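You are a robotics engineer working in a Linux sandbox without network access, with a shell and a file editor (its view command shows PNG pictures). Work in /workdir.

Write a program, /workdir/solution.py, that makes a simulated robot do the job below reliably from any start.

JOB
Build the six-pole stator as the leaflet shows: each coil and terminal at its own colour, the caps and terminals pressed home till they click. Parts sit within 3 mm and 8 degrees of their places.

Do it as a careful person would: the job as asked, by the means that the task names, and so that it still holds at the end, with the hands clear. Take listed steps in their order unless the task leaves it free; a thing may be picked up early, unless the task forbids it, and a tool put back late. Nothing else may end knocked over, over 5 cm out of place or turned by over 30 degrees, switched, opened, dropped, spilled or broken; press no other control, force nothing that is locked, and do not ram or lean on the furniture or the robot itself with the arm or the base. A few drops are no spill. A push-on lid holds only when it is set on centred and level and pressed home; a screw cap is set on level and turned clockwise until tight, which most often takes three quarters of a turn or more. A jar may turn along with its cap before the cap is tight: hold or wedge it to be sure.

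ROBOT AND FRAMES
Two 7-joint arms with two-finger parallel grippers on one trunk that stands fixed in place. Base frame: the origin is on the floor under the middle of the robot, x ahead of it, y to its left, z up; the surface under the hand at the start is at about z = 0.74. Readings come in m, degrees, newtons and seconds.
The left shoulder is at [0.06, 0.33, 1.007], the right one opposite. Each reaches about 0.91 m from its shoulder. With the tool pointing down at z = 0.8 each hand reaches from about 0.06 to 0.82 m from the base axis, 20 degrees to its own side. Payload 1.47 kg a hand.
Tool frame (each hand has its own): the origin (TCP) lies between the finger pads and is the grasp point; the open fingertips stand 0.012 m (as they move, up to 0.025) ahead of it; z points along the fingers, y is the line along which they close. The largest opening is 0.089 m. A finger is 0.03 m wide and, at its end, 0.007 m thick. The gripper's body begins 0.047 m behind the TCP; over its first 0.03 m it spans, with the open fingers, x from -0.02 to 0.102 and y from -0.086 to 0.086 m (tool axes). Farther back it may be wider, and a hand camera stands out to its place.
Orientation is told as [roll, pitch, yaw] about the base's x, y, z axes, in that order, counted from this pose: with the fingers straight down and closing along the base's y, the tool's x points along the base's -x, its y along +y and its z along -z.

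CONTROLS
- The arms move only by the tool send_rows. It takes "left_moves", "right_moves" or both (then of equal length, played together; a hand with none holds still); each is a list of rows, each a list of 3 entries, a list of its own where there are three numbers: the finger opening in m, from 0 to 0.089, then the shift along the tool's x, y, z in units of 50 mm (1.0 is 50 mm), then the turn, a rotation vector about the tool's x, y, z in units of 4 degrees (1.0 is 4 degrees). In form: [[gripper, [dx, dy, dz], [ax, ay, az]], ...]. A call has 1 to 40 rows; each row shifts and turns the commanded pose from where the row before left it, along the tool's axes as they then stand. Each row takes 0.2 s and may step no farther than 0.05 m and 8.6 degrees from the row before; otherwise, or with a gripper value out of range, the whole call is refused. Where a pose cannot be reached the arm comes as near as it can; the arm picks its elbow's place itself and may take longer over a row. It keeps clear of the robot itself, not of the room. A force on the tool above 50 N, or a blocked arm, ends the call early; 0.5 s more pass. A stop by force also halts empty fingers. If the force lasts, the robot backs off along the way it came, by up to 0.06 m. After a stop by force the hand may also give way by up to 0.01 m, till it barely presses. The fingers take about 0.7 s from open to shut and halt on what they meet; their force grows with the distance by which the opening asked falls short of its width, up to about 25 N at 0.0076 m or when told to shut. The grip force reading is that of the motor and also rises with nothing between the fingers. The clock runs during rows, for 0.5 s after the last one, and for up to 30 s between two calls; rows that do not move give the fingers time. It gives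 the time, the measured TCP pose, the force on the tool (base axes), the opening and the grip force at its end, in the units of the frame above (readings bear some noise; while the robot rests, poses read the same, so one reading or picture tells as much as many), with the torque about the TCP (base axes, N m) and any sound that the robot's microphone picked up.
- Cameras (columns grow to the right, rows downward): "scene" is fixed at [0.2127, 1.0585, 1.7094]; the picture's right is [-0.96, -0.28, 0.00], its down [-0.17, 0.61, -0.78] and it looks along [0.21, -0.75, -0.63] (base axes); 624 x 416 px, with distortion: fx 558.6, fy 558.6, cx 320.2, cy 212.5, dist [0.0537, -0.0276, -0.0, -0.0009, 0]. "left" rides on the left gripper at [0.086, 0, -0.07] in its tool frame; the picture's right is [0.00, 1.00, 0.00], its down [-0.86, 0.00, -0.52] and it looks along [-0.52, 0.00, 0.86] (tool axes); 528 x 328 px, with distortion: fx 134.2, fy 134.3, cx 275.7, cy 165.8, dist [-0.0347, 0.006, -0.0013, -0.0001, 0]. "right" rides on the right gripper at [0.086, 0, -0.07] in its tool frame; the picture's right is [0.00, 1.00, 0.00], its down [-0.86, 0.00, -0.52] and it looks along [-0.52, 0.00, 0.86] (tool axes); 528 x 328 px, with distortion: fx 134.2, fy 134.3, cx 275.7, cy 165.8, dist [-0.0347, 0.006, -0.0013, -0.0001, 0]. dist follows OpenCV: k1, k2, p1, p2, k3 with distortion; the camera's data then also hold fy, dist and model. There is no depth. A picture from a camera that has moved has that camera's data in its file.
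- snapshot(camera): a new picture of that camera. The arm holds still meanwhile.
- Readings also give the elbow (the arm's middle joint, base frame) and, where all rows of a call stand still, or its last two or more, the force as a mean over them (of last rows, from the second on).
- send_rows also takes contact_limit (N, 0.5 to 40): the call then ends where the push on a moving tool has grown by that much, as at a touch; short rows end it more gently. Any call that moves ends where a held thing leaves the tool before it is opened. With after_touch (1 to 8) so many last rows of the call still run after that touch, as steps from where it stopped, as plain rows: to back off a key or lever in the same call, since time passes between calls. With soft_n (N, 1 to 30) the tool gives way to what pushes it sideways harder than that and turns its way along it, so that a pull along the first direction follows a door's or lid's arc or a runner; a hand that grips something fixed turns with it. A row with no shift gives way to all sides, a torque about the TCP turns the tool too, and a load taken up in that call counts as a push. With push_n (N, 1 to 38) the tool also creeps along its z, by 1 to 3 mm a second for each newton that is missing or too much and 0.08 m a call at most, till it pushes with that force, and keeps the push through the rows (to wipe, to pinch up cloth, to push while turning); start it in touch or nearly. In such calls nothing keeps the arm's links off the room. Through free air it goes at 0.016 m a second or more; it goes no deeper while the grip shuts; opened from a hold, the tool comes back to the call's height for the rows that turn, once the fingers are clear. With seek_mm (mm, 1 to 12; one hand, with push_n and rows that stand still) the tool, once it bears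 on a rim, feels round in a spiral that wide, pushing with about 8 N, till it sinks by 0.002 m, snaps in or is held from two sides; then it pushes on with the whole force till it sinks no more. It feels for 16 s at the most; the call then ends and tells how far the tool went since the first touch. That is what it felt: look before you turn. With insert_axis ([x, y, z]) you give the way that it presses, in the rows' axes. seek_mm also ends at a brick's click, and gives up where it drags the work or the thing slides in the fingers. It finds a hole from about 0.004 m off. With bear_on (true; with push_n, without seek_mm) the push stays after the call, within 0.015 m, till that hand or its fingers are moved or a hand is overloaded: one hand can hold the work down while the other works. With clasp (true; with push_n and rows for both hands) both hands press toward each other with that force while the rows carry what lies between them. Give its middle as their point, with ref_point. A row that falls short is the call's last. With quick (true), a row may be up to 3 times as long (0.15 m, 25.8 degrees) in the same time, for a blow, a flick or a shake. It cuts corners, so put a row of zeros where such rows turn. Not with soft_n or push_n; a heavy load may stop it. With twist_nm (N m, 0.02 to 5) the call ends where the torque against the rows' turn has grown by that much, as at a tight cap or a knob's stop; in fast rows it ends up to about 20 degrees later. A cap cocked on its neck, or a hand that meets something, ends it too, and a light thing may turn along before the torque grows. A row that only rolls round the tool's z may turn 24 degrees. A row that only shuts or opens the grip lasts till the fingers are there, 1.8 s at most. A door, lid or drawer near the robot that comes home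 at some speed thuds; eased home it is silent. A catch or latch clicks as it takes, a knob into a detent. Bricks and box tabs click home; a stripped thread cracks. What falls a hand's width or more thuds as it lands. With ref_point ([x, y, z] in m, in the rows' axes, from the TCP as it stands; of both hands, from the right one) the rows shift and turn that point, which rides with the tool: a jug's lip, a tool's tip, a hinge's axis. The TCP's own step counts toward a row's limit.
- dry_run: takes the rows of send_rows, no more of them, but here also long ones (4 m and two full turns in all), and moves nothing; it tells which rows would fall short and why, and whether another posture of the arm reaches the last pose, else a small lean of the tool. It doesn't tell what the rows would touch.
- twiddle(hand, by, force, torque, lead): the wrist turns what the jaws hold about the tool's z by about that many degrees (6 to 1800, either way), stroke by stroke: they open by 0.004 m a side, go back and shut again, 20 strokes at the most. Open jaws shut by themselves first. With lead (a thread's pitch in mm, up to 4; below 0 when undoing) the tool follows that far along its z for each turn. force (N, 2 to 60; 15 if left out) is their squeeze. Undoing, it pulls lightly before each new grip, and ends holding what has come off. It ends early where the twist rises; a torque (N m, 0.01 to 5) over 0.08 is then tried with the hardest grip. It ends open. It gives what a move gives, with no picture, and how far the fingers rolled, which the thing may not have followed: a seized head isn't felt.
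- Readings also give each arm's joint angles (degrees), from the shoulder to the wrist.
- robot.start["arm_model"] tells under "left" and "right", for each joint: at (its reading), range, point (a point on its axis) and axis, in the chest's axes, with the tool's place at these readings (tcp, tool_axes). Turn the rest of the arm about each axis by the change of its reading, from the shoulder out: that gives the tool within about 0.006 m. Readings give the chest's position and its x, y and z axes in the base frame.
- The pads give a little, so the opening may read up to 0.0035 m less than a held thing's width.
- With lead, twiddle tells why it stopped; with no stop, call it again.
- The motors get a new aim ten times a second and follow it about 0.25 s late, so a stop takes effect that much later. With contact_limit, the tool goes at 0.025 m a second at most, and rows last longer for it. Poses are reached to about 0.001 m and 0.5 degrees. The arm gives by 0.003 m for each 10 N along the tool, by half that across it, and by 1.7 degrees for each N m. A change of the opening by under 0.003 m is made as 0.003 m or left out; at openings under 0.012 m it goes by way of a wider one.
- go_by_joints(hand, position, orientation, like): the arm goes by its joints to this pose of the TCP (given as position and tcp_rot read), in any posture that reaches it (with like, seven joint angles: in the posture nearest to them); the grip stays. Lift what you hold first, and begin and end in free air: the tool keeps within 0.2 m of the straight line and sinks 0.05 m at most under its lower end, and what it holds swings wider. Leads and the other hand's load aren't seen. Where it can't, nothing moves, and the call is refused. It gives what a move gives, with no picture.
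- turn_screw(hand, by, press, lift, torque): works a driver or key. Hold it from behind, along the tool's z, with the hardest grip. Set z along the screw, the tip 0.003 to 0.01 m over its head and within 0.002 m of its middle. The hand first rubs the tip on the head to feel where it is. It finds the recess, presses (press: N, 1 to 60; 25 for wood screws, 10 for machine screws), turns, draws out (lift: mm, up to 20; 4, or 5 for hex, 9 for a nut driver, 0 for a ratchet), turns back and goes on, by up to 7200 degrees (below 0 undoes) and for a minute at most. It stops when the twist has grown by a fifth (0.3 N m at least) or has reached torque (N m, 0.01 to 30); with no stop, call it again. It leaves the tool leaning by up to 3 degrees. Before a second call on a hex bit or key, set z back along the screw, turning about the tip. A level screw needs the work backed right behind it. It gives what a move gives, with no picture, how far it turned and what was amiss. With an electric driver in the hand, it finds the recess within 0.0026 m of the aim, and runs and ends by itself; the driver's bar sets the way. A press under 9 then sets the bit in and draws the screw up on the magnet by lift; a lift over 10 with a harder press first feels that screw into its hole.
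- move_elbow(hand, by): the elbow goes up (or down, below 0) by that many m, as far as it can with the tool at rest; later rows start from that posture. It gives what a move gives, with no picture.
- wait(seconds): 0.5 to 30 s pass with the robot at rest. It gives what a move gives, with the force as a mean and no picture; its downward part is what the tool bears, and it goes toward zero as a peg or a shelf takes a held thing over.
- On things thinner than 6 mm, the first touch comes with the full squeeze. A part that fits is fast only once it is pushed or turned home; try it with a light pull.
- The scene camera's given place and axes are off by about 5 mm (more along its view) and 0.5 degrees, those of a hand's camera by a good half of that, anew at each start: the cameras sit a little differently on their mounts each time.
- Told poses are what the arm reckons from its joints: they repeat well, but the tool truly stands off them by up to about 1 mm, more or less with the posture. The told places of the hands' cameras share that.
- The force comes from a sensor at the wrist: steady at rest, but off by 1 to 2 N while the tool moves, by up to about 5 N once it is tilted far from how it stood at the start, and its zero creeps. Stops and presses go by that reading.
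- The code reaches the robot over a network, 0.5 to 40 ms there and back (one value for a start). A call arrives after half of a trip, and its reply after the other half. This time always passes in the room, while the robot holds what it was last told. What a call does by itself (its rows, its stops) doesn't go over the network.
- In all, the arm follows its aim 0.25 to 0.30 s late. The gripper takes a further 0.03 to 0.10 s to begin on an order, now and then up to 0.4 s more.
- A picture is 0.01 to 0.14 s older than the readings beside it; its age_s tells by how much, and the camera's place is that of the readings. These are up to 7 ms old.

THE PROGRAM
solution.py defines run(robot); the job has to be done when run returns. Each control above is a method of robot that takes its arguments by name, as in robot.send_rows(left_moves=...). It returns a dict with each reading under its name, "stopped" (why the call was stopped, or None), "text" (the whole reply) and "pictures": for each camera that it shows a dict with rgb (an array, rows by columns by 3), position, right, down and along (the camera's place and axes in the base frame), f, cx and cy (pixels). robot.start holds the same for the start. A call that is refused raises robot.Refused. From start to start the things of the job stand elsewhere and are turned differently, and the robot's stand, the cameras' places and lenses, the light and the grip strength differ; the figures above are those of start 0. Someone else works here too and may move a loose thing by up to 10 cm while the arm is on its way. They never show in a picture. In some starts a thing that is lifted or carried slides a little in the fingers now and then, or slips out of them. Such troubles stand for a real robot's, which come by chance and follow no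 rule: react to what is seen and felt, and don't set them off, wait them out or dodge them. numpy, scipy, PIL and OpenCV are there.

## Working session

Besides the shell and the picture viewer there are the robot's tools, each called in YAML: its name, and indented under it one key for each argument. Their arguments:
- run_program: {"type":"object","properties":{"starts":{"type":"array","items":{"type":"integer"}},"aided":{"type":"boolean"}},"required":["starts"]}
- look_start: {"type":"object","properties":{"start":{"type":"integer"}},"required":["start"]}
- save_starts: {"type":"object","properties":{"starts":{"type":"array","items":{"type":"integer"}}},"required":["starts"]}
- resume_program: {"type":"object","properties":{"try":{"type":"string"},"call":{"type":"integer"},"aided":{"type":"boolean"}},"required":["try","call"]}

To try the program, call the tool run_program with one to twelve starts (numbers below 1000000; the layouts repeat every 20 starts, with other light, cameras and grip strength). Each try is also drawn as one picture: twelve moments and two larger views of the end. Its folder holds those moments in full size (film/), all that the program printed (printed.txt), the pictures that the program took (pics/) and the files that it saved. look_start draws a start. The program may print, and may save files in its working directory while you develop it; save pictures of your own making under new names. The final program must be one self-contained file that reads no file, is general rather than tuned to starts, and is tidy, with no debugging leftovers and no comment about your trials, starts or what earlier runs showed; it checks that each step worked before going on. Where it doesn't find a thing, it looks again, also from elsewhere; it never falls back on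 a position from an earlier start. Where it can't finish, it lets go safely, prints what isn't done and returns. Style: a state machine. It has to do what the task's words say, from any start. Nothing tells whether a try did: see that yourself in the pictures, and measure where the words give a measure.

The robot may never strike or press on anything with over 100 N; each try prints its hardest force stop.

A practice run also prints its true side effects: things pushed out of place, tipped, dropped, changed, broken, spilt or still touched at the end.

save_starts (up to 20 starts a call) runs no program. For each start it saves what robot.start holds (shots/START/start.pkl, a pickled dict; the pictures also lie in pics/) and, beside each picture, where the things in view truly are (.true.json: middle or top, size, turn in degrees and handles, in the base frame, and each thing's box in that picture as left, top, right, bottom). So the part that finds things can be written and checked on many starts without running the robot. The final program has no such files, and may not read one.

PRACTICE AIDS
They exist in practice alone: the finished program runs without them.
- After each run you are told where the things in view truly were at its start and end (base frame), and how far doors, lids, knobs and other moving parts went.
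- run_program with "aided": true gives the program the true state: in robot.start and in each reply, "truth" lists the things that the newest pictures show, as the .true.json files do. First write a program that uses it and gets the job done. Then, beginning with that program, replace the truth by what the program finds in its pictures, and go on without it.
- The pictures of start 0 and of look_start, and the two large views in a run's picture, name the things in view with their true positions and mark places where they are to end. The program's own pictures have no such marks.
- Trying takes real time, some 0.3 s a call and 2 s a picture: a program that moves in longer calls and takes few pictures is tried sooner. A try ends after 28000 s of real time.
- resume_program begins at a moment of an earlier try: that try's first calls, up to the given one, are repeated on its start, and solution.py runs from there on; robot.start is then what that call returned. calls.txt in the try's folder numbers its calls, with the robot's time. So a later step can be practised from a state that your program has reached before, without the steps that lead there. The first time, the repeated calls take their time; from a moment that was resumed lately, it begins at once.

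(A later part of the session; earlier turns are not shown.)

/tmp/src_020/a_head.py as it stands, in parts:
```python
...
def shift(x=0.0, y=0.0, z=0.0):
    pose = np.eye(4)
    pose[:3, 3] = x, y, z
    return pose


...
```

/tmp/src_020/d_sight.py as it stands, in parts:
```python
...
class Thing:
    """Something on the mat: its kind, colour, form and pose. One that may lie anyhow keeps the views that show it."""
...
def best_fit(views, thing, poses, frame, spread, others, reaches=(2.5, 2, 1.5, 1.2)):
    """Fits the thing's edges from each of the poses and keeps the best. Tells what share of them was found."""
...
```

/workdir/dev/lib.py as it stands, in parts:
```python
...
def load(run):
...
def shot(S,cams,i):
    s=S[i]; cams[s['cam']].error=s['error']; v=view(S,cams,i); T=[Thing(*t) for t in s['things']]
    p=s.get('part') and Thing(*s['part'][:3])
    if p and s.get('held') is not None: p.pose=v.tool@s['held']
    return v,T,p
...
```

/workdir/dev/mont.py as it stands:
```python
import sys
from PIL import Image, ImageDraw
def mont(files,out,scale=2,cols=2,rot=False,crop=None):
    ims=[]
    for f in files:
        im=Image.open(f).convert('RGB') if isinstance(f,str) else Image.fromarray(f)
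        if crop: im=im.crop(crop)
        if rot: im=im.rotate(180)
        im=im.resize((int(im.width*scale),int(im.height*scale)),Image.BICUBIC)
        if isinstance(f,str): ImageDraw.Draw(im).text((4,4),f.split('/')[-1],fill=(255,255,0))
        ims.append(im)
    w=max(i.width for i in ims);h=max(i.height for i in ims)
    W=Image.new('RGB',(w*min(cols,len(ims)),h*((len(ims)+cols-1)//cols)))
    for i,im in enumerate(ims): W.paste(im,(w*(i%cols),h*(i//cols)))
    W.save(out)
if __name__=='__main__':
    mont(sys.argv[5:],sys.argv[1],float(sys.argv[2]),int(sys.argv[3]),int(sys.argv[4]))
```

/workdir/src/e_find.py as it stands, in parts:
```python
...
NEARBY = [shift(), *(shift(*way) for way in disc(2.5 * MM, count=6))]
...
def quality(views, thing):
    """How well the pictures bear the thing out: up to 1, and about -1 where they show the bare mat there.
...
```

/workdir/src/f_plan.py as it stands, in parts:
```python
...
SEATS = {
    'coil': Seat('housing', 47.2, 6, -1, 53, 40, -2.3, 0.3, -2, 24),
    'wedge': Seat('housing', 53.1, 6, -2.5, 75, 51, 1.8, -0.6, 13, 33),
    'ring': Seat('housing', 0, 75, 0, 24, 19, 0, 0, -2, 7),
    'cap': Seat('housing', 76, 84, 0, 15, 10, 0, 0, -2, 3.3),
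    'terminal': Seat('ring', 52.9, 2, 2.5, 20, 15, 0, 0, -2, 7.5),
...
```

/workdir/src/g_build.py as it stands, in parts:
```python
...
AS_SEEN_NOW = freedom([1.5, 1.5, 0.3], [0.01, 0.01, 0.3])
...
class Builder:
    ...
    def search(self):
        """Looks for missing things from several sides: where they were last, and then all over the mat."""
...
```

View /tmp/a.png

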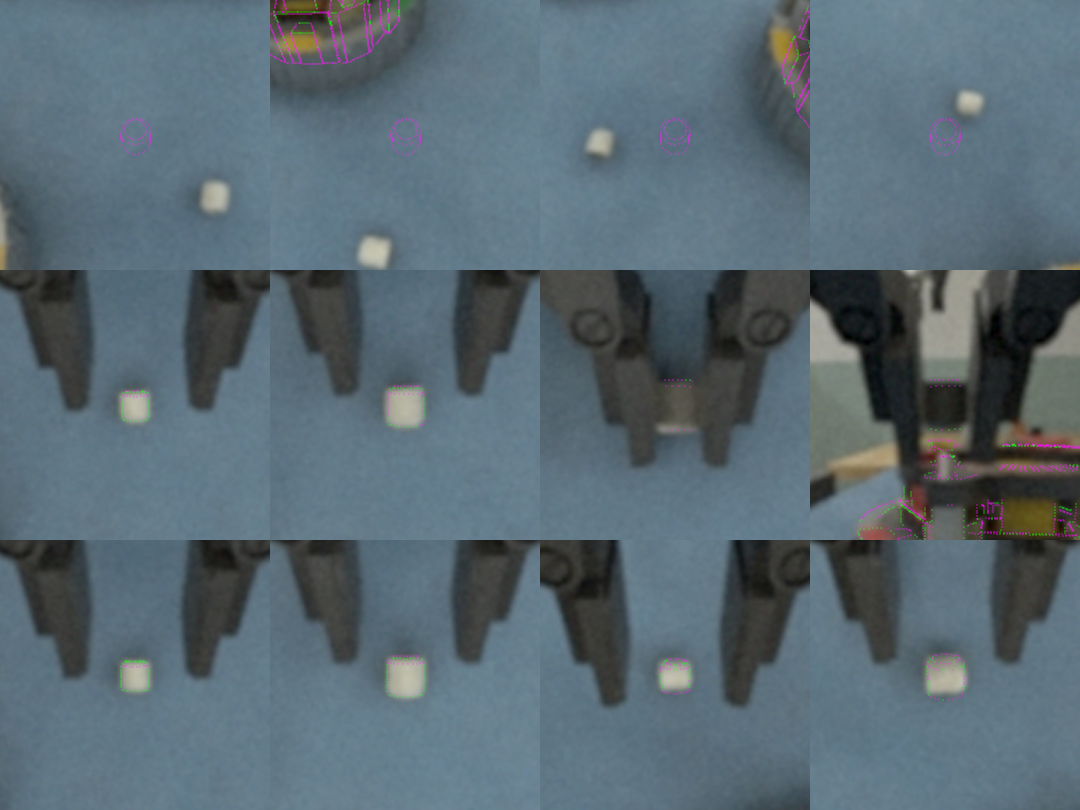

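```bash
cd /workdir; cat src/d_sight.py src/e_find.py; sed -n 56,92p src/f_plan.py
```

```text
# ------------------------------------------------------------------ seeing

class Thing:
    """Something on the mat: its kind, colour, form and pose. One that may lie anyhow keeps the views that show it."""

    def __init__(self, kind, colour, pose):
        self.kind, self.colour, self.pose, self.views = kind, colour, pose, []
        self.shape = shape_of(kind, colour)

    @property
    def centre(self):
        return apply(self.pose, self.shape.centre)

    def __str__(self):
        return f'{self.colour} {self.kind}'.strip()


@functools.lru_cache(maxsize=None)
def shape_of(kind, colour):
    maker = {'housing': housing_shape, 'coil': coil_shape, 'wedge': wedge_shape, 'ring': ring_shape, 'cap': cap_shape,
             'terminal': terminal_shape, 'block': block_shape, 'leaflet': leaflet_shape}[kind]
    return maker(colour) if colour else maker()


def nudge(change):
    """The pose for a small change: three shifts and a rotation vector."""
    return shift(*change[:3]) @ spin(change[3:])


def camera_pose(picture):
    pose = shift(*picture['position'])
    pose[:3, :3] = Rotation.from_matrix(np.c_[picture['right'], picture['down'], picture['along']]).as_matrix()
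    return pose


class Camera:
    """A hand's camera: its lens, its told mount, and the error of that mount once it is measured."""

    def __init__(self, picture, tool):
        self.focal = np.array([picture['f'], picture.get('fy', picture['f'])])
        self.middle = np.array([picture['cx'], picture['cy']])
        self.lens = np.array(picture.get('dist', np.zeros(5)), float)
        self.height, self.width = picture['rgb'].shape[:2]
        self.mount, self.error = inverse(tool) @ camera_pose(picture), np.zeros(6)
        target = (np.mgrid[:self.height, :self.width][::-1].reshape(2, -1).T - self.middle) / self.focal
        flat = target
        for _ in range(12):
            flat = flat + target - self.distort(flat)
        self.rays = unit(np.insert(flat, 2, 1, axis=1))
        self.field = np.abs(flat).max(0)
        self.mat = self.mat_colour(picture['rgb'])

    @staticmethod
    def mat_colour(rgb):
        """The logarithm of the mat's colour: it is the bluest large area in sight."""
        logs = np.log(cv2.blur(rgb, (5, 5))[::3, ::3].reshape(-1, 3) + 6.0)
        blueness = logs[:, 2] - logs[:, 0]
        return np.median(logs[blueness > np.percentile(blueness, 95) - 0.15], axis=0)

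    def suits(self, rgb):
        """For each colour, how well each pixel suits it, from 0 to 1."""
        red, green, blue = np.log(rgb.reshape(-1, 3).T + 6) - self.mat[:, None].astype(np.float32)
        redness, blueness, brightness, suits = red - green, blue - green, (red + green + blue) / 3, []
        for (x0, y0), (x1, y1), radius, darkest, brightest in COLOURS.values():
            x, y, dx, dy = redness - x0, blueness - y0, x1 - x0, y1 - y0
            share = np.clip((x * dx + y * dy) / (dx * dx + dy * dy), 0, 1)
            off = ((x - share * dx) ** 2 + (y - share * dy) ** 2) / radius ** 2
            off += (brightness - np.clip(brightness, darkest, brightest)) ** 2 / 0.15 ** 2
            suits.append(1 / (1 + off * off * off))
        return np.array(suits)

    def distort(self, flat):
        k1, k2, p1, p2, k3 = self.lens
        x, y = flat[..., 0], flat[..., 1]
        r2 = x * x + y * y
        gain = 1 + r2 * (k1 + r2 * (k2 + r2 * k3)) + 2 * p1 * y + 2 * p2 * x
        return np.stack([x * gain + p2 * r2, y * gain + p1 * r2], -1)

    def pixels(self, points):
        """Column and row of points given in the camera's frame."""
        flat = points[..., :2] / np.maximum(points[..., 2:], 1e-4)
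        return self.distort(np.clip(flat, -1.1 * self.field, 1.1 * self.field)) * self.focal + self.middle

    def cells(self, points):
        """The numbers of the pixels that show the points; the picture's rim stands for all outside it."""
        pixels = np.clip(self.pixels(points) + 0.5, 0, (self.width - 1, self.height - 1)).astype(int)
        return pixels[..., 1] * self.width + pixels[..., 0]


class View:
    """One picture, with how well each pixel suits each colour."""

    def __init__(self, camera, picture, opening):
        self.camera, self.told, self.slack = camera, camera_pose(picture), np.zeros(6)
        self.tool = self.told @ inverse(camera.mount)
        self.rgb = picture['rgb'].astype(np.float32)
        suits = camera.suits(self.rgb)
        self.rewards = (1.25 * suits - 0.25 - 0.75 * suits[0] * (1 - suits)).astype(np.float16)
        self.drawings, self.screens = {}, None
        cells, _, _ = self.draw(hand_shape(round(opening / MM)), self.tool)
        covered = np.pad(np.zeros((camera.height - 2, camera.width - 2), np.uint8), 1, constant_values=1)
        covered.flat[cells] = 1
        self.covered = cv2.dilate(covered, np.ones((5, 5), np.uint8)).ravel() > 0
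        self.hide_behind([])

    @property
    def pose(self):
        return self.told @ nudge(self.camera.error + self.slack)

    def draw(self, shape, pose):
        """The pixels that a form covers, with its depth and colour there."""
        seen = inverse(self.pose) @ pose
        cells = within_ball(self.camera.rays, apply(seen, shape.centre), shape.radius)
        depths, colours = shape.entry(inverse(seen)[:3, 3], self.camera.rays[cells] @ seen[:3, :3])
        hit = np.isfinite(depths)
        return cells[hit], depths[hit].astype(np.float32), colours[hit].astype(np.uint8)

    def hide_behind(self, things):
        """From now on, what lies behind these things or behind the hand doesn't count, nor do the colours that they explain."""
        poses = [thing.pose for thing in things]
        if self.screens is not None and len(poses) == len(self.screens) and all(a is b for a, b in zip(poses, self.screens)):
            return
        self.screens, depth = poses, np.full(len(self.covered), 9, np.float32)
        self.explained = np.zeros(len(depth), np.float32)
        for thing in things:
            if thing not in self.drawings or self.drawings[thing][0] is not thing.pose:
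                self.drawings[thing] = (thing.pose, *self.draw(thing.shape, thing.pose))
            _, cells, depths, colours = self.drawings[thing]
            front = depths < depth[cells]
            depth[cells[front]] = depths[front]
            self.explained[cells[front]] = 0.85 * np.maximum(self.rewards[colours[front], cells[front]], 0)
        self.depth = cv2.erode(depth.reshape(self.rgb.shape[:2]), np.ones((3, 3), np.uint8)).ravel() + 3 * MM
        self.depth[self.covered] = 0

    def rewards_of(self, shape, poses, every):
        """For each pose and each patch of the form's surface: its reward and its visible area, in pixels."""
        seen = inverse(self.pose) @ poses
        turns = seen[:, :3, :3].transpose(0, 2, 1)
        points, normals = shape.points[::every] @ turns + seen[:, None, :3, 3], shape.normals[::every] @ turns
        cells, distances = self.camera.cells(points), np.sqrt(np.einsum('...i,...i', points, points))
        facing = np.maximum(-np.einsum('...i,...i', points, normals), 0) * (distances < self.depth[cells])
        areas = facing / distances ** 3 * (shape.patch * every * self.camera.focal[0] ** 2)
        return areas * (self.rewards[shape.paint[::every], cells] - self.explained[cells]), areas

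    def edges(self, thing, reach):
        """Finds a thing's edges within `reach` pixels of where its pose puts them.

        Gives the edge points in the camera's frame, how far each lies from the edge found (pixels),
        how that changes as the point moves, and a weight.
        """
        seen = inverse(self.pose) @ thing.pose
        shown = thing.shape.edges_seen_from(inverse(seen)[:3, 3])
        points = apply(seen, thing.shape.edge_points[shown])
        pixels = self.camera.pixels(points)
        ways = self.camera.pixels(points + MM * thing.shape.edge_ways[shown] @ seen[:3, :3].T) - pixels
        lengths = np.linalg.norm(ways, axis=1)
        good = (np.linalg.norm(points, axis=1) < self.depth[self.camera.cells(points)]) & (lengths > 0.2)
        points, pixels, ways, lengths = points[good], pixels[good], unit(ways[good]), lengths[good]
        if len(points) == 0:
            return points, lengths, points, lengths
        across, steps = ways[:, ::-1] * (-1, 1), np.arange(-reach - 0.75, reach + 0.76, 0.25)
        lines = [(pixels + side * ways)[:, None] + steps[:, None] * across[:, None] for side in (-0.5, 0.5)]
        profile = sum(cv2.remap(self.rgb, line.astype(np.float32), None, cv2.INTER_CUBIC) for line in lines) / 2
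        slope, steps = np.linalg.norm(profile[:, 4:] - profile[:, :-4], axis=2), steps[3:-3]
        peaks = np.where((slope[:, 1:-1] >= slope[:, :-2]) & (slope[:, 1:-1] > slope[:, 2:]), slope[:, 1:-1], 0)
        best, rows = (peaks * np.exp(-0.5 * (steps / (0.6 * reach)) ** 2)).argmax(1), np.arange(len(points))
        before, peak, after = (slope[rows, best + i] for i in range(3))
        found = steps[best] + 0.125 * (before - after) / np.minimum(before - 2 * peak + after, -1e-6)
        weights = np.clip((peaks[rows, best] - 8) / 25, 0, 1) * np.sqrt(np.minimum(lengths, 1))
        rates = np.stack([((self.camera.pixels(points + step) - pixels) * across).sum(1) for step in np.eye(3) * 1e-5], 1) / 1e-5
        return points, -np.where(weights > 0, found, 0), rates, weights


def freedom(shifts, turns):
    """How far a pose may be off along and about each axis, from mm and degrees."""
    return np.r_[np.array(shifts) * MM, np.radians(turns)]


def likeness(views, shape, poses, every=1):
    """The summed reward of each pose, and the area that it is summed over."""
    return sum(np.sum(view.rewards_of(shape, np.array(poses), every), axis=2) for view in views)


def climb(views, shape, pose, spread, every=1, frame=np.eye(4)):
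    """The pose nearby whose colours suit the pictures best. `spread` holds along and about the frame's axes."""
    random, scale = np.random.default_rng(0), 1.0
    while scale > 0.12:
        changes = random.normal(size=(10, 6)) * spread * scale
        changes = np.r_[np.zeros((1, 6)), changes, -changes]
        centre, moves = apply(pose, shape.centre), np.tile(np.eye(4), (len(changes), 1, 1))
        moves[:, :3, :3] = Rotation.from_rotvec(changes[:, 3:] @ frame[:3, :3].T).as_matrix()
        moves[:, :3, 3] = centre - moves[:, :3, :3] @ centre + changes[:, :3] @ frame[:3, :3].T
        rewards, areas = likeness(views, shape, moves @ pose, every)
        pose = moves[rewards.argmax()] @ pose
        scale *= 0.9 if rewards.max() - rewards[0] > 0.02 * areas[0] else 0.5
    return pose


def adjust(views, loose, others=(), reaches=(2.5, 2, 1.5, 1.2), mounts=False):
    """Moves things till their edges lie on those in the pictures.

    `loose` lists (thing, frame, freedom): each thing moves along and about its frame's axes, about as far as
    its freedom says. With `mounts`, the camera of the views is corrected too. Tells what share of each
    thing's edges was found.
    """
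    size = 6 * (len(loose) + len(views) + 1)
    slack = freedom([0.4] * 3, [0.08] * 3) * (1 if len(views) > 1 else 1e-3)
    mount = freedom([3] * 3, [0.3] * 3) * (1 if mounts else 1e-4)
    prior = np.concatenate([spread for _, _, spread in loose] + [slack] * len(views) + [mount]) ** -2.0
    starts, state, camera = [thing.pose for thing, _, _ in loose], np.zeros(size), views[0].camera
    error = camera.error
    for view in views:
        view.slack = np.zeros(6)
    for reach in reaches:
        blocks, misses, weights, owners = [], [], [], []
        for v, view in enumerate(views):
            for t, (thing, frame, _) in enumerate(loose):
                view.hide_behind([other for other in [*others, *(entry[0] for entry in loose)] if other is not thing])
                points, miss, rates, weight = view.edges(thing, reach)
                local = inverse(frame) @ view.pose
                local_rates = rates @ local[:3, :3].T
                block = np.zeros((len(points), size // 6, 6))
                block[:, t] = np.c_[local_rates, np.cross(apply(local, points), local_rates)]
                block[:, len(loose) + v] = block[:, -1] = -np.c_[rates, np.cross(points, rates)]
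                blocks.append(block.reshape(-1, size))
                misses.append(miss), weights.append(weight), owners.append(np.full(len(miss), t))
        jacobian, miss, weight, owner = (np.concatenate(rows) for rows in (blocks, misses, weights, owners))
        step = np.zeros(size)
        for _ in range(6):
            weighted = jacobian.T * (weight / (1 + ((miss + jacobian @ step) / (0.25 * reach)) ** 2) / 0.6 ** 2)
            step = -np.linalg.solve(weighted @ jacobian + np.diag(prior), weighted @ miss + prior * state)
        state += step
        changes = state.reshape(-1, 6)
        for (thing, frame, _), start, change in zip(loose, starts, changes):
            thing.pose = frame @ nudge(change) @ inverse(frame) @ start
        for view, change in zip(views, changes[len(loose):]):
            view.slack = change.copy()
        camera.error = error + changes[-1]
    found = (np.abs(miss + jacobian @ step) < 0.5) & (weight > 0.1)
    return [found[owner == t].sum() / max((owner == t).sum(), 10) for t in range(len(loose))]


def best_fit(views, thing, poses, frame, spread, others, reaches=(2.5, 2, 1.5, 1.2)):
    """Fits the thing's edges from each of the poses and keeps the best. Tells what share of them was found."""
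    results = []
    for pose in poses:
        thing.pose = pose
        results.append((adjust(views, [(thing, frame, spread)], others, reaches)[0], thing.pose))
    share, thing.pose = max(results, key=lambda result: result[0])
    return share


# ------------------------------------------------------------------ finding things

BENCH = ((0.16, -0.72), (0.98, 0.72))
ROUND = ('cap', 'terminal')
FIXTURES = ('housing', 'leaflet', 'block')
UPRIGHT, LYING, IN_BLOCK = np.eye(4), turn('y', 90), shift(z=5.6 * MM)


def rolls(*angles):
    return [turn('z', angle) for angle in angles]


# For each kind: a point on it (mm) with the colour that shows there (its own, if none is given), the ways it
# usually rests, the other ways it may lie after a fall, and the turns after which it looks much the same.
Looks = namedtuple('Looks', 'key colour usual fallen mixups')
LOOKS = {
    'housing': Looks((0, 75, 51), 'yellow', [UPRIGHT], [], rolls(180)),
    'leaflet': Looks((20, 0, 38), 'white', [UPRIGHT], [], []),
    'ring': Looks((-52.9, 0, 13), 'green', [UPRIGHT], [], []),
    'block': Looks((0, 20, 17), 'wood', [UPRIGHT], [], []),
    'coil': Looks((0, 0, 62), '', [UPRIGHT], [LYING @ roll for roll in rolls(0, 42, 90, 180, 270, 318)], rolls(90, 180, 270)),
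    'wedge': Looks((0, 0, 35), 'cream', [UPRIGHT], [LYING @ roll for roll in rolls(0, 120, 240)], rolls(60, 120, 180, 240, 300)),
    'terminal': Looks((0, 0, 22), '', [LYING, IN_BLOCK], [], [shift(z=44 * MM) @ turn('x', 180)]),
    'cap': Looks((0, 0, 8), 'white', [UPRIGHT], [LYING, turn('y', 180)], []),
}
NEARBY = [shift(), *(shift(*way) for way in disc(2.5 * MM, count=6))]
ANY_ATTITUDE = [spin(vector) for vector in Rotation.random(900, random_state=0).as_rotvec()]


def is_upright(pose):
    return pose[2, 2] > 0.96


def is_square(pose):
    """Whether it stands or lies exactly level, as on the bare mat."""
    return min(abs(pose[2, 2]), np.linalg.norm(pose[2, :2])) < 0.002


def resting(shape, attitude):
    return shift(z=TABLE + max(0, -apply(attitude, shape.corners)[:, 2].min())) @ attitude


def votes_for(views, colour, heights, area):
    """A grid of points at some heights, and how well the pictures agree on a colour at each."""
    grid = np.stack(np.meshgrid(*(np.arange(low, high, 4 * MM) for low, high in zip(*area)), heights), -1)
    total, weight = np.zeros(grid.shape[:3]), np.full(grid.shape[:3], 3.0)
    for view in views:
        points = apply(inverse(view.pose), grid)
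        cells, distances = view.camera.cells(points), np.linalg.norm(points, axis=-1)
        share = (distances < view.depth[cells]) / distances ** 2
        total += share * (view.rewards[list(COLOURS).index(colour), cells] - view.explained[cells])
        weight += share
    return grid, ndimage.gaussian_filter(total / weight, (0.8, 0.8, 0.4))


def find_mat(views):
    """The lowest and highest x and y of the mat."""
    for view in views:
        view.hide_behind([])
    grid, votes = votes_for(views, 'mat', [TABLE], BENCH)
    return np.percentile(grid[ndimage.binary_opening(votes > 0.15, np.ones((7, 7, 1)))][:, :2], (0, 100), axis=0)


def spots_of(views, colour, heights, area, known):
    """Where a colour shows at some heights, outside the known things; the clearest places first."""
    grid, votes = votes_for(views, colour, heights, area)
    peaks = (votes == ndimage.maximum_filter(votes, (7, 7, 3))) & (votes > 0.05)
    spots = grid[peaks][np.argsort(-votes[peaks])]
    for thing in known:
        spots = spots[thing.shape.gap(apply(inverse(thing.pose), spots)) > (0.02 if thing.kind == 'leaflet' else 0)]
    return spots


def quality(views, thing):
    """How well the pictures bear the thing out: up to 1, and about -1 where they show the bare mat there.

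    Each of its colours counts, small patches too. Also tells over how many pixels it shows.
    """
    shape = thing.shape
    rewards, areas = np.sum([view.rewards_of(shape, thing.pose[None], 1) for view in views], axis=0)[:, 0]
    rewards, areas = np.bincount(shape.paint, rewards), np.bincount(shape.paint, areas)
    return np.sqrt(areas) @ (rewards / (areas + 8)) / (np.sqrt(areas).sum() + 1e-9), areas.sum()


def merit_of(views, thing):
    """Its quality and area; less quality where the pictures suit it all around, as on a bare table of its colour."""
    step = 0.6 * thing.shape.radius + 0.015
    rewards, areas = likeness(views, thing.shape, [shift(*way) @ thing.pose for way in disc(step, count=8)], 5)
    around = max(0, np.percentile(rewards / (areas + 15), 65) + 0.15)
    return np.subtract(quality(views, thing), (0 if thing.kind in ('housing', 'leaflet') else around, 0))


def settle(views, thing, poses, spread):
    """Tries the thing in the poses, and moves it to the best place near the three best of them that differ."""
    shape, starts = thing.shape, []
    every = max(1, len(shape.points) // 300)
    rewards, areas = likeness(views, shape, poses, every)
    for i in np.argsort(-rewards):
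        if len(starts) < 3 and all(apart(poses[i], start)[1] > 50 for start in starts):
            starts.append(poses[i])
    if (rewards / (areas + 15)).max() > -0.35:
        starts = [climb(views, shape, start, spread, every=every) for start in starts]
    thing.pose = starts[likeness(views, shape, starts)[0].argmax()]


def distance_to(thing, others):
    """How near the thing comes to the others."""
    points = apply(thing.pose, thing.shape.points)
    return min((other.shape.gap(apply(inverse(other.pose), points)).min() for other in others), default=np.inf)


def overlap(one, other):
    if np.linalg.norm(one.centre - other.centre) > one.shape.radius + other.shape.radius:
        return False
    for a, b in ((one, other), (other, one)):
        inner = (a.shape.points - 3.5 * MM * a.shape.normals)[::5]
        if (b.shape.gap(apply(inverse(b.pose) @ a.pose, inner)) < -2.1 * MM).mean() > 0.06:
            return True
    return False


def has_room(guess, things):
    """Whether it can rest there among the things. Only a standing terminal reaches into one, the block."""
    holders = ['block'] if guess.kind == 'terminal' and is_upright(guess.pose) and is_square(guess.pose) else []
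    foot = apply(guess.pose, guess.shape.corners)[:, 2].min() - TABLE
    borne = foot < 6 * MM or distance_to(guess, things) < 5 * MM
    return foot > -6 * MM and borne and [thing.kind for thing in things if overlap(guess, thing)] == holders


def candidates(views, kind, colour, count, known, area, fallen):
    """Yields sets of poses in which such a thing may be, each with how far it may be off them.

    A part that has fallen may also lie anyhow on the other things.
    """
    looks, shape = LOOKS[kind], shape_of(kind, colour)
    key, slack = np.array(looks.key) * MM, max(4, 80 * shape.radius)
    for attitude in looks.usual + (looks.fallen if fallen else []):
        rest = resting(shape, attitude)
        place = apply(rest, key)
        angles = [0] if kind in ROUND and abs(rest[2, 2]) > 0.5 else range(-75, 76, 15) if kind == 'leaflet' else range(0, 360, 15)
        for spot in spots_of(views, looks.colour or colour, [place[2]], area, known)[:6 + 3 * count]:
            yield [shift(*spot) @ roll @ shift(*-place) @ rest for roll in rolls(*angles)], freedom([slack, slack, 0], [0, 0, 12])
    if fallen and kind not in FIXTURES:
        for spot in spots_of(views, looks.colour or colour, TABLE + np.arange(6, 125, 8) * MM, area, known)[:5 + count]:
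            for attitudes in ([roll @ attitude for attitude in looks.usual + looks.fallen for roll in rolls(*range(0, 360, 15))], ANY_ATTITUDE):
                yield [shift(*spot) @ attitude @ shift(*-key) for attitude in attitudes], freedom([4] * 3, [9] * 3)


def find(views, wanted, known, area, fallen=False):
    """Looks for the wanted things, given as (kind, colour), among the known ones. Gives those found."""
    wanted, found = list(wanted), []
    for kind in LOOKS:
        guesses = []
        for colour in sorted({colour for name, colour in wanted if name == kind}):
            for view in views:
                view.hide_behind([*known, *found])
            for poses, spread in candidates(views, kind, colour, wanted.count((kind, colour)), [*known, *found], area, fallen):
                guess = Thing(kind, colour, None)
                settle(views, guess, poses, spread)
                merit, pixels = merit_of(views, guess)
                merit -= 0 if is_square(guess.pose) else 0.1
                guesses.append((merit * pixels ** (0.25 if fallen else 0), merit, guess))
        for _, merit, guess in sorted(guesses, key=lambda entry: -entry[0]):
            if merit > 0.15 and (kind, guess.colour) in wanted and has_room(guess, [*known, *found]):
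                wanted.remove((kind, guess.colour))
                found.append(guess)
                log('    found', fmt(guess), merit)
    return found


def fit_ring(views, ring, frame, spread, others):
    """Its tracks all look alike, so the fit starts from several places and turns. Tells the share of edges found."""
    for changes in (NEARBY, rolls(0, -2, 2, -4.5, 4.5), NEARBY):
        share = best_fit(views, ring, [ring.pose @ change for change in changes], frame, spread, others)
    return share


def lookalikes(thing):
    """Its pose, and others in which it would look much the same. A cap looks alike from all sides."""
    looks, middle = LOOKS[thing.kind], thing.shape.centre
    if thing.kind == 'cap' and (thing.views or not is_upright(thing.pose)):
        attitudes = [UPRIGHT, turn('y', 180), *(roll @ LYING for roll in rolls(*range(0, 360, 45)))]
        return [thing.pose] + [shift(*thing.centre) @ attitude @ shift(*-middle) for attitude in attitudes]
    return [thing.pose] + [thing.pose @ change for change in looks.mixups if thing.kind not in ROUND or not is_upright(thing.pose)]


def refine(views, thing, others, spread):
    """Fits a resting thing's edges to the pictures, either way round. Tells what share of them was found."""
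    if thing.kind == 'leaflet':
        return 1.0
    frame, results = shift(*thing.centre), []
    for start in lookalikes(thing):
        for view in views:
            view.hide_behind(others)
        thing.pose = climb(views, thing.shape, start, np.minimum(spread, freedom([4, 4, 2], [5, 5, 12])),
                           every=max(1, len(thing.shape.points) // 600))
        if thing.kind == 'ring':
            share = fit_ring(views, thing, frame, spread, others)
        else:
            share = adjust(views, [(thing, frame, spread)], others)[0]
        score = share + (0.3 if thing.kind == 'coil' else 1) * quality(views, thing)[0] + 0.03 * is_upright(thing.pose)
        results.append((score, share, thing.pose))
    log('    refined', [(round(float(r[0]), 2), round(float(r[1]), 2)) for r in results])
    _, share, thing.pose = max(results, key=lambda result: result[0])
    return share
              for angle in ((90, tilt) if 4 < abs(tilt - 90) < 25 else (90,))]
    holds = [(0, aside) for aside in (0, 6, -6, 10.5, -10.5)] + list(itertools.product((20, -20, 40, -40), (10.5, -10.5)))
    return [Grasp(frame @ turn('z', side + skew) @ turn('y', lean) @ shift(aside * MM, 0, 4.6 * MM - tip_ahead(width * MM)),
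                  width * MM, 5 + (abs(aside) + abs(lean)) / 20 + 2 * bool(skew))
            for frame in frames for skew, width in widths.items() for side in (90, -90) for lean, aside in holds]


def bites(grasp, points):
    """Whether the pads reach past the widest place between them, so that the part isn't squeezed out."""
    local = apply(inverse(grasp.tool), points)
    across = local[(np.abs(local[:, 0]) < 0.014) & (local[:, 2] < tip_ahead(grasp.width) - 2 * MM), 1]
    return len(across) > 0 and np.ptp(across) > grasp.width - 1.2 * MM


def grasps_for(part):
    """The ways to take a part as it lies. Azimuth 180 puts the hand's camera on the part's +x side."""
    kind, upright = part.kind, is_upright(part.pose)
    level, leans = heading(part.pose[2, :2]), (0, 15, 30, 45, 60, 90, 105, 120, 135, 150, 180)
    azimuths = range(0, 360, 30) if abs(part.pose[2, 2]) > 0.96 else (level, level + 180)
    if kind == 'ring':
        angles = (56, -56, 30, -30, 82, -82) if upright else (56, -56, 30, -30, 82, -82, 135, -135)
        return [grasp for angle in angles for side in (90, -90) for grasp in pinches(
            (*turned((50.7, 0), angle), 5), angle + side, 21, 4, (15,) if upright else leans[:4], abs(abs(angle) - 56) / 50)]
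    if kind == 'cap':
        across = [grasp for azimuth in azimuths for grasp in pinches((0, 0, 9 if part.pose[2, 2] > -0.5 else 6), azimuth, 15, 5.5, leans)]
        return across + end_pinches(part, 7.5, {0: 15, 30: 20.5, -30: 20.5, 60: 20.5, -60: 20.5})
    if kind == 'terminal':
        across = [grasp for azimuth in azimuths for grasp in pinches((0, 0, 25), azimuth, 14, 9 if upright else 5, leans)]
        return across + end_pinches(part, 18.5, {0: 37, 25: 36, -25: 36}) + end_pinches(part, 22, {60: 22, -60: 22})
    if upright:
        faces = {'coil': ((180, 20, 0), (0, 20, 0.6), (90, 16, 1.5), (270, 16, 1.5)),
                 'wedge': ((180, 8, 0), (0, 8, 0.3), (90, 14, 1.5), (270, 14, 1.5))}[kind]
        point, bite = ((0, 0, 62), 6) if kind == 'coil' else ((1, 0, 61), 4)
        return [grasp for azimuth, width, cost in faces for grasp in pinches(point, azimuth, width, bite, (15, 30, 45), cost)]
    grasps, points = end_pinches(part, 34, {0: 68}), part.shape.points / MM
    for height, cost in {'coil': ((30, 1), (42, 1.5), (16, 2), (63, 4)), 'wedge': ((62, 1), (65, 1.5), (42, 3), (12, 3))}[kind]:
        for azimuth in (level, level + 180, 0, 90, 180, 270):
```

```bash
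cd /workdir; cat dev/lib.py; grep -h "gone" runs/0{20,22,30}_*/log.txt | awk '{print $2,$3}' | sort | uniq -c; grep -h "  seen" runs/0{20,22,30}_*/log.txt | python3 -c "
import sys,re
for l in sys.stdin:
    m=re.search(r'\[\s*([\d.]+)\s+([\d.]+)\s*\]\s*$',l)
    if m and float(m[1])>6: print(l[:70],m[1],m[2])
" | head -30
```

```text
import sys,pickle,json,time,glob,os
sys.path.insert(0,'/workdir/dev')
from mont import mont
for f in sorted(glob.glob('/workdir/src/[a-y]_*.py')): exec(compile(open(f).read(),f,'exec'))
np.set_printoptions(precision=2,suppress=True,linewidth=190)
def load(run):
    S=pickle.load(open(f'/workdir/runs/{run}/shots.pkl','rb')); cams={}
    p=f'/workdir/runs/{run}/start.pkl'
    if os.path.exists(p):
        st=pickle.load(open(p,'rb'))
        for h in ('left','right'): cams[h]=Camera(st['pictures'][h],tool_pose(st[h+'_position'],st[h+'_tcp_rot']))
    for s in S:
        h=s['cam']; l=s['last']
        if h not in cams: cams[h]=Camera(s['pic'],tool_pose(l[h+'_position'],l[h+'_tcp_rot']))
    return S,cams
def view(S,cams,i):
    s=S[i]; return View(cams[s['cam']],s['pic'],s['last'][s['cam']+'_width'])
def truths(S):
    out=[]
    for s in S:
        for t in s['truth'] or []:
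            n=t['name']; c=np.array(t['centre'])
            if any(np.linalg.norm(c-o[1])<0.004 for o in out): continue
            out.append((t,c))
    T=[]
    for t,c in out:
        n=t['name']; col=n.split('-')[0].split()[0]; P=shift(c[0],c[1],t['foot_top_z'][0])@turn('z',t['yaw'])
        if 'coil' in n: T.append(Thing('coil',col,P@shift(-0.0015)))
        elif 'wedge' in n: T.append(Thing('wedge','',P@shift(0.0011)))
        elif 'ring' in n: T.append(Thing('ring','',P@turn('z',90)))
        elif 'cap' in n: T.append(Thing('cap','',P))
        elif 'terminal' in n and t['size'][2]<0.02: T.append(Thing('terminal',col,P@shift(z=0.007)@turn('y',-90)@shift(z=-0.0185)))
    return T
def overlay(v,things,scale=3,crop=None,mask=True):
    im=cv2.resize(v.rgb.astype(np.uint8),None,fx=scale,fy=scale,interpolation=cv2.INTER_CUBIC)
    if mask:
        m=cv2.resize(v.covered.reshape(v.rgb.shape[:2]).astype(np.uint8),None,fx=scale,fy=scale,interpolation=cv2.INTER_NEAREST)
        im[(m>0)&(cv2.erode(m,np.ones((3,3)))==0)]=(0,255,255)
    for t in things:
        v.hide_behind([o for o in things if o is not t])
        if hasattr(t.shape,'edge_points'):
            p,miss,r,w=v.edges(t,1.5); uv=v.camera.pixels(p)
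        else:
            h=t.shape.hulls[0]; n=len(h)//2; pr=[(i,(i+1)%n) for i in range(n)]+[(i,i+n) for i in range(n)]
            uv=v.camera.pixels(apply(inverse(v.pose)@t.pose,np.concatenate([np.linspace(h[a],h[b],60) for a,b in pr]))); w=np.ones(len(uv)); miss=0*w
        for q,ww,m in zip(uv,w,miss):
            x,y=((q+0.5)*scale-0.5).round().astype(int)
            im[max(y,0):y+1+(scale>3),max(x,0):x+1+(scale>3)]=(0,255,0) if ww>0.1 and abs(m)<0.5 else (255,0,255)
    if crop is not None:
        c=v.camera.pixels(apply(inverse(v.pose),crop[0])); r=crop[1]
        im=cv2.getRectSubPix(im,(2*r*scale,2*r*scale),tuple(float(a) for a in ((c+0.5)*scale).round()))
    return im[::-1,::-1].copy()
def fmt(t):
    p=t.pose; tilt=np.degrees(np.arccos(np.clip(p[2,2],-1,1)))
    return f'{str(t):16s} {p[0,3]*1e3:7.1f} {p[1,3]*1e3:7.1f} {p[2,3]*1e3-740:5.1f} yaw {heading(p[:3,0]) if tilt<45 else heading(-p[:3,2]):6.1f} tilt {tilt:5.1f}'
def log(*a): pass
def shot(S,cams,i):
    s=S[i]; cams[s['cam']].error=s['error']; v=view(S,cams,i); T=[Thing(*t) for t in s['things']]
    p=s.get('part') and Thing(*s['part'][:3])
    if p and s.get('held') is not None: p.pose=v.tool@s['held']
    return v,T,p
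def bright(im,g=.6): return (255*(im/255.)**g).astype(np.uint8)
      3 red coil
      1 red terminal
      1 wedge 539.1
  seen green terminal     393.7   -72.2   7.0 yaw   94.7 tilt  90.0 0. 6.5 4.7
  seen cap                736.0  -187.0   0.1 yaw  -34.7 tilt   0.0 0. 6.3 0.3
  seen yellow terminal    430.1  -126.2   7.0 yaw  124.7 tilt  90.0 0. 27.3 167.9
  seen cap                518.4  -215.0   7.5 yaw   73.2 tilt  90.0 0. 10.2 93.2
  seen cap                523.2  -224.5   7.5 yaw  -14.0 tilt  90.0 0. 10.6 87.2
```

```bash
cd /workdir; for r in runs/0{20,22,30}_*; do awk -v r=$(basename $r) '/^STATE search/{ if (prev!~/dropped|search/) print r, prev, "|", last} /^STATE/{prev=$0} /  seen|gone|NONE/{last=$0}' $r/log.txt; done | sed 's/np.float64//g; s/\(\.[0-9][0-9]\)[0-9]*/\1/g; s/  */ /g' | cut -c1-200
```

```text
020_start132 STATE approach ('green terminal', 180) | seen green terminal 307.7 96.5 7.0 yaw 61.0 tilt 90.0 0.31 ((-0.32), (434.00)) [2.2 1. ]
020_start133 STATE let_be ('cap', 112) | seen cap 392.1 -350.9 0.0 yaw -24.1 tilt 0.0 0.84 ((0.96), (252.55)) [ 1.9 12.3]
020_start135 STATE approach ('yellow coil', 90) | gone red coil 455.3 196.9 0.0 yaw 157.3 tilt 0.0 -0.03 33.27
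020_start139 STATE approach ('yellow coil', 90) | gone red coil 506.1 398.7 -0.0 yaw 88.0 tilt 0.0 -0.02 132.33
020_start148 STATE approach ('red terminal', 210) | seen red terminal 232.0 -246.8 7.0 yaw 135.5 tilt 90.0 0.34 ((-0.32), (386.08)) [0.7 0. ]
022_start180 STATE let_be ('wedge', None) | seen wedge 545.4 81.4 3.3 yaw -52.7 tilt 27.1 0.84 ((0.94), (1061.51)) [0.6 1.4]
022_start180 STATE approach ('cap', -112) | seen cap 637.7 -467.4 0.0 yaw 1.1 tilt 0.0 0.35 ((-0.29), (287.04)) [0.5 9.8]
022_start182 STATE approach ('cap', 112) | seen cap 632.3 -250.3 0.0 yaw -8.6 tilt 0.0 0.32 ((-0.28), (285.40)) [ 0.8 16.5]
022_start182 STATE approach ('red terminal', 210) | gone red terminal 344.9 -53.0 7.0 yaw 104.1 tilt 90.0 -0.00 144.97
022_start183 STATE approach ('ring', 0) | seen ring 546.4 -219.2 -0.0 yaw -111.1 tilt 0.0 0.41 ((-0.14), (6671.62)) [0.4 0.1]
022_start184 STATE approach ('ring', 0) | seen ring 550.7 -191.6 -0.0 yaw 9.4 tilt 0.0 0.42 ((-0.04), (6903.74)) [0.5 0. ]
022_start185 STATE let_be ('red terminal', 210) | seen red terminal 292.6 -128.2 7.0 yaw -93.2 tilt 90.0 0.71 ((0.68), (399.50)) [1. 2.7]
022_start189 STATE approach ('ring', 0) | seen ring 469.4 -184.0 0.0 yaw -0.4 tilt 0.0 0.42 ((-0.10), (6367.79)) [2.6 0.1]
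022_start191 STATE approach ('yellow terminal', None) | seen yellow terminal 430.1 -126.2 7.0 yaw 124.7 tilt 90.0 0.26 ((0.08), (8.38)) [ 27.3 167.9]
030_start192 STATE let_be ('red terminal', 210) | seen red terminal 360.8 -249.7 7.0 yaw -141.5 tilt 90.0 0.73 ((0.79), (399.04)) [1.2 2.1]
030_start193 STATE approach ('cap', -112) | seen cap 437.4 -304.5 0.0 yaw -6.2 tilt 0.0 0.41 ((-0.32), (276.83)) [ 0.6 10.3]
030_start194 STATE approach ('ring', 0) | seen ring 432.6 -178.5 0.0 yaw 98.7 tilt 0.0 0.45 ((-0.15), (7388.37)) [1.7 0. ]
030_start195 STATE let_be ('ring', 0) | seen ring 714.8 -284.4 0.0 yaw -177.3 tilt 0.0 0.94 ((0.77), (6662.27)) [0.4 0.1]
030_start196 STATE let_be ('red coil', None) | seen red coil 489.2 345.5 17.0 yaw -175.8 tilt 90.2 0.70 ((0.57), (3798.88)) [0.6 0.3]
030_start196 STATE approach ('red coil', 210) | gone red coil 450.5 219.5 0.0 yaw 120.0 tilt 0.0 -0.47 696.72
```

```bash
cd /workdir; cat > /tmp/t60.py <<'EOF'
exec(open('/workdir/dev/lib.py').read())
import collections
R=collections.defaultdict(list); rnd=np.random.default_rng(0)
for run in sorted(os.listdir('/workdir/runs')):
    if not run.startswith(('030','022')): continue
    S,cams=load(run); seen=Counter()
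    for i,s in enumerate(S):
        if s['tag']!='align': continue
        k=s['part'][0]; seen[k]+=1
        if seen[k] not in (1,3): continue
        v,T,p=shot(S,cams,i); base=[t for t in T if t.kind=='housing'][0]; P=base.pose
        row=[]
        for d in (0,0.012,0.03,0.08):
            a=rnd.uniform(0,6.28); M=shift(d*np.cos(a),d*np.sin(a))
            TT=[Thing(t.kind,t.colour,M@t.pose) if np.linalg.norm((t.centre-base.centre)[:2])<0.085 else t for t in T]
            b=[t for t in TT if t.kind==SEATS[k].base][0]; Q=b.pose
            sh=best_fit([v],b,[Q@n for n in NEARBY],Q,AS_SEEN_NOW,TT+[p] if 0 else [t for t in TT if t is not b]+[p])
            row+=[sh,quality([v],b)[0]]
        R[k].append(row)
for k,r in R.items():
    r=np.array(r); print(k,len(r))
    for q in (0,5,50,95,100): print('  ',q,np.percentile(r,q,axis=0))
EOF
time python3 /tmp/t60.py
```

```text
coil 48
   0 [ 0.68  0.66  0.12  0.21  0.09 -0.37  0.04 -0.66]
   5 [ 0.69  0.7   0.16  0.22  0.1  -0.3   0.06 -0.58]
   50 [ 0.79  0.76  0.21  0.38  0.13 -0.03  0.1  -0.38]
   95 [0.86 0.84 0.29 0.56 0.19 0.31 0.18 0.09]
   100 [0.89 0.92 0.31 0.59 0.23 0.37 0.22 0.41]
wedge 48
   0 [ 0.6   0.56  0.16 -0.09  0.1  -0.61  0.05 -0.78]
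   5 [ 0.65  0.62  0.18  0.1   0.13 -0.58  0.06 -0.71]
   50 [ 0.75  0.72  0.23  0.22  0.18 -0.18  0.11 -0.58]
   95 [ 0.82  0.78  0.28  0.33  0.27  0.14  0.2  -0.26]
   100 [ 0.84  0.79  0.29  0.36  0.3   0.18  0.26 -0.14]
ring 24
   0 [ 0.67  0.71  0.12  0.    0.07 -0.75  0.03 -0.72]
   5 [ 0.69  0.73  0.12  0.06  0.07 -0.63  0.04 -0.72]
   50 [ 0.81  0.75  0.17  0.19  0.16 -0.22  0.07 -0.52]
   95 [ 0.89  0.79  0.26  0.38  0.24  0.18  0.14 -0.11]
   100 [ 0.9   0.81  0.27  0.47  0.24  0.26  0.18 -0.05]
cap 48
   0 [ 0.48  0.42  0.07 -0.32  0.04 -0.81  0.01 -0.83]
   5 [ 0.58  0.47  0.12 -0.1   0.08 -0.78  0.06 -0.75]
   50 [ 0.72  0.72  0.19  0.18  0.15 -0.27  0.14 -0.29]
   95 [0.85 0.82 0.28 0.4  0.27 0.11 0.21 0.05]
   100 [0.89 0.84 0.38 0.51 0.32 0.26 0.28 0.2 ]
terminal 48
   0 [ 0.29  0.44  0.22 -0.11  0.09 -0.37  0.06 -0.68]
   5 [ 0.42  0.47  0.26  0.08  0.13 -0.34  0.07 -0.67]
   50 [ 0.69  0.58  0.37  0.21  0.22 -0.19  0.13 -0.52]
   95 [ 0.92  0.66  0.47  0.34  0.33 -0.06  0.22 -0.29]
   100 [ 0.95  0.7   0.5   0.35  0.36  0.06  0.25 -0.16]
real	1m45.603s
user	3m11.642s
sys	0m0.901s
```

```bash
cd /workdir; ls runs | cut -d_ -f1 | uniq -c | tr '\n' ' '; for r in runs/0{0,1}*_*; do [ -f $r/log.txt ] && awk -v r=$(basename $r) '/^STATE search/{ if (prev!~/dropped|search/) print r, prev, "|", last} /^STATE/{prev=$0} /  seen|gone|NONE/{last=$0}' $r/log.txt; done | sed 's/np.float64//g; s/\(\.[0-9][0-9]\)[0-9]*/\1/g; s/  */ /g' | grep -E "approach|let_be" | cut -c1-170 | head -50
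```

```text
      1 002       1 003       1 004       1 005       1 006       1 007       1 008       1 009       1 010       1 011       6 012       4 013       2 014       6 015       6 016       4 017      12 018      12 019      12 020       8 021      12 022       1 023       1 024       1 025       1 026       1 027       1 028       1 029      12 030       1 mock 014_start42 STATE approach ('yellow terminal', 150) | seen yellow terminal 291.2 -320.9 7.0 yaw -85.4 tilt 90.0 0.42 ((-0.30), (375.30)) [(0.12, 0.43), (-0.05, 0.33)] [0.
014_start42 STATE approach ('yellow terminal', 150) | gone yellow terminal 381.6 -48.7 5.6 yaw 12.1 tilt 0.0 -0.65 152.98
014_start42 STATE approach ('yellow terminal', 150) | gone yellow terminal 382.2 -69.6 5.6 yaw 31.3 tilt 0.0 -0.66 152.70
014_start42 STATE approach ('yellow terminal', None) | gone yellow terminal 534.6 79.4 7.0 yaw 84.8 tilt 90.0 -0.89 171.84
014_start42 STATE approach ('yellow terminal', 150) | gone yellow terminal 383.0 -65.6 5.6 yaw -13.2 tilt 0.0 -0.65 152.26
014_start42 STATE approach ('yellow terminal', None) | gone yellow terminal 534.1 76.8 7.0 yaw 84.4 tilt 90.0 -0.89 173.36
014_start42 STATE approach ('yellow terminal', 150) | gone yellow terminal 383.2 -65.9 5.6 yaw -27.9 tilt 0.0 -0.67 152.82
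014_start42 STATE approach ('yellow terminal', None) | gone yellow terminal 534.3 76.6 7.0 yaw 85.1 tilt 90.0 -0.89 172.77
015_start46 STATE approach ('ring', 0) | seen ring 549.8 -299.5 0.0 yaw 98.6 tilt 0.0 0.48 ((-0.22), (6931.39)) [(0.26, 0.49)] [0.8 0. ]
015_start48 STATE approach ('ring', 0) | gone yellow terminal 256.1 -413.6 7.0 yaw -130.5 tilt 90.0 -0.84 102.05
017_start100 STATE approach ('green coil', None) | gone green coil 679.8 -213.4 14.5 yaw 109.0 tilt 87.9 -0.20 1188.60
017_start100 STATE approach ('green coil', None) | gone green coil 435.1 148.3 18.7 yaw -82.5 tilt 93.6 -0.93 841.75
017_start102 STATE let_be ('yellow coil', None) | seen yellow coil 324.5 27.2 17.6 yaw -89.9 tilt 90.2 0.79 ((0.47), (3051.23)) [1.7 0.3]
017_start102 STATE let_be ('yellow coil', None) | seen yellow coil 323.8 28.0 17.1 yaw -90.8 tilt 90.0 0.80 ((0.53), (2902.17)) [3. 0.8]
017_start102 STATE let_be ('yellow coil', None) | seen yellow coil 323.6 27.9 17.6 yaw -90.2 tilt 90.3 0.79 ((0.47), (3078.99)) [2. 0.4]
017_start102 STATE let_be ('yellow coil', None) | seen yellow coil 324.7 28.2 17.2 yaw -90.7 tilt 89.8 0.85 ((0.49), (3187.17)) [2. 0.7]
017_start102 STATE let_be ('yellow coil', None) | seen yellow coil 326.1 28.3 17.4 yaw -90.5 tilt 90.0 0.80 ((0.48), (3056.83)) [1.5 1.2]
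017_start105 STATE let_be ('wedge', None) | seen wedge 528.2 21.8 70.1 yaw 12.9 tilt 56.5 0.46 ((0.85), (846.17)) [0.4 1.8]
017_start105 STATE let_be ('wedge', None) | seen wedge 443.4 127.5 9.7 yaw -88.7 tilt 86.9 0.76 ((0.94), (1331.39)) [2.8 2.3]
017_start105 STATE approach ('ring', 0) | seen ring 508.8 -213.5 0.0 yaw 5.0 tilt 0.0 0.51 ((-0.25), (7023.75)) [0.2 0.1]
017_start105 STATE let_be ('cap', -112) | seen cap 405.5 88.4 0.0 yaw -17.2 tilt 0.0 0.5 ((0.70), (270.82)) [ 2.4 19.7]
017_start105 STATE let_be ('cap', -112) | seen cap 406.0 89.6 0.0 yaw 14.2 tilt 0.0 0.44 ((0.72), (271.73)) [1.5 9.8]
017_start109 STATE approach ('cap', 112) | gone cap 269.5 -204.4 112.3 yaw -105.2 tilt 85.3 -0.50 135.25
017_start109 STATE approach ('cap', -112) | seen cap 193.0 -406.6 0.0 yaw 8.4 tilt 0.0 0.11 ((-0.04), (318.23)) [11.5 4.3]
017_start109 STATE approach ('cap', None) | seen cap 184.1 -136.2 7.5 yaw 93.6 tilt 90.0 0.09 ((0.72), (346.47)) [18.7 9.2]
017_start109 STATE approach ('cap', -112) | gone cap 193.2 -299.2 0.1 yaw -35.8 tilt 0.0 -0.26 141.38
017_start109 STATE approach ('cap', -112) | gone cap 192.5 -133.6 0.1 yaw -39.4 tilt 0.0 -0.04 102.70
017_start109 STATE approach ('cap', -112) | seen cap 197.4 -171.3 0.1 yaw 27.4 tilt 0.0 0.17 ((0.15), (350.67)) [3.6 4.3]
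017_start109 STATE approach ('cap', -112) | seen cap 191.6 167.1 7.5 yaw 94.5 tilt 90.0 0.13 ((0.71), (292.97)) [11.6 11.3]
019_start122 STATE approach ('cap', 0) | seen cap 632.0 -251.0 0.1 yaw -7.7 tilt 0.0 0.42 ((-0.24), (254.50)) [0.3 0.9]
019_start125 STATE let_be ('ring', 0) | seen ring 509.1 -214.4 0.0 yaw 4.9 tilt 0.0 0.89 ((0.79), (7106.53)) [0.4 0.1]
019_start127 STATE approach ('green terminal', None) | gone red terminal 285.3 -173.6 11.6 yaw 178.6 tilt 102.2 -0.03 88.11
019_start128 STATE approach ('wedge', None) | seen wedge 410.9 76.2 8.4 yaw -118.7 tilt 88.8 0.64 ((-0.25), (1474.88)) [0.1 0.4]
```

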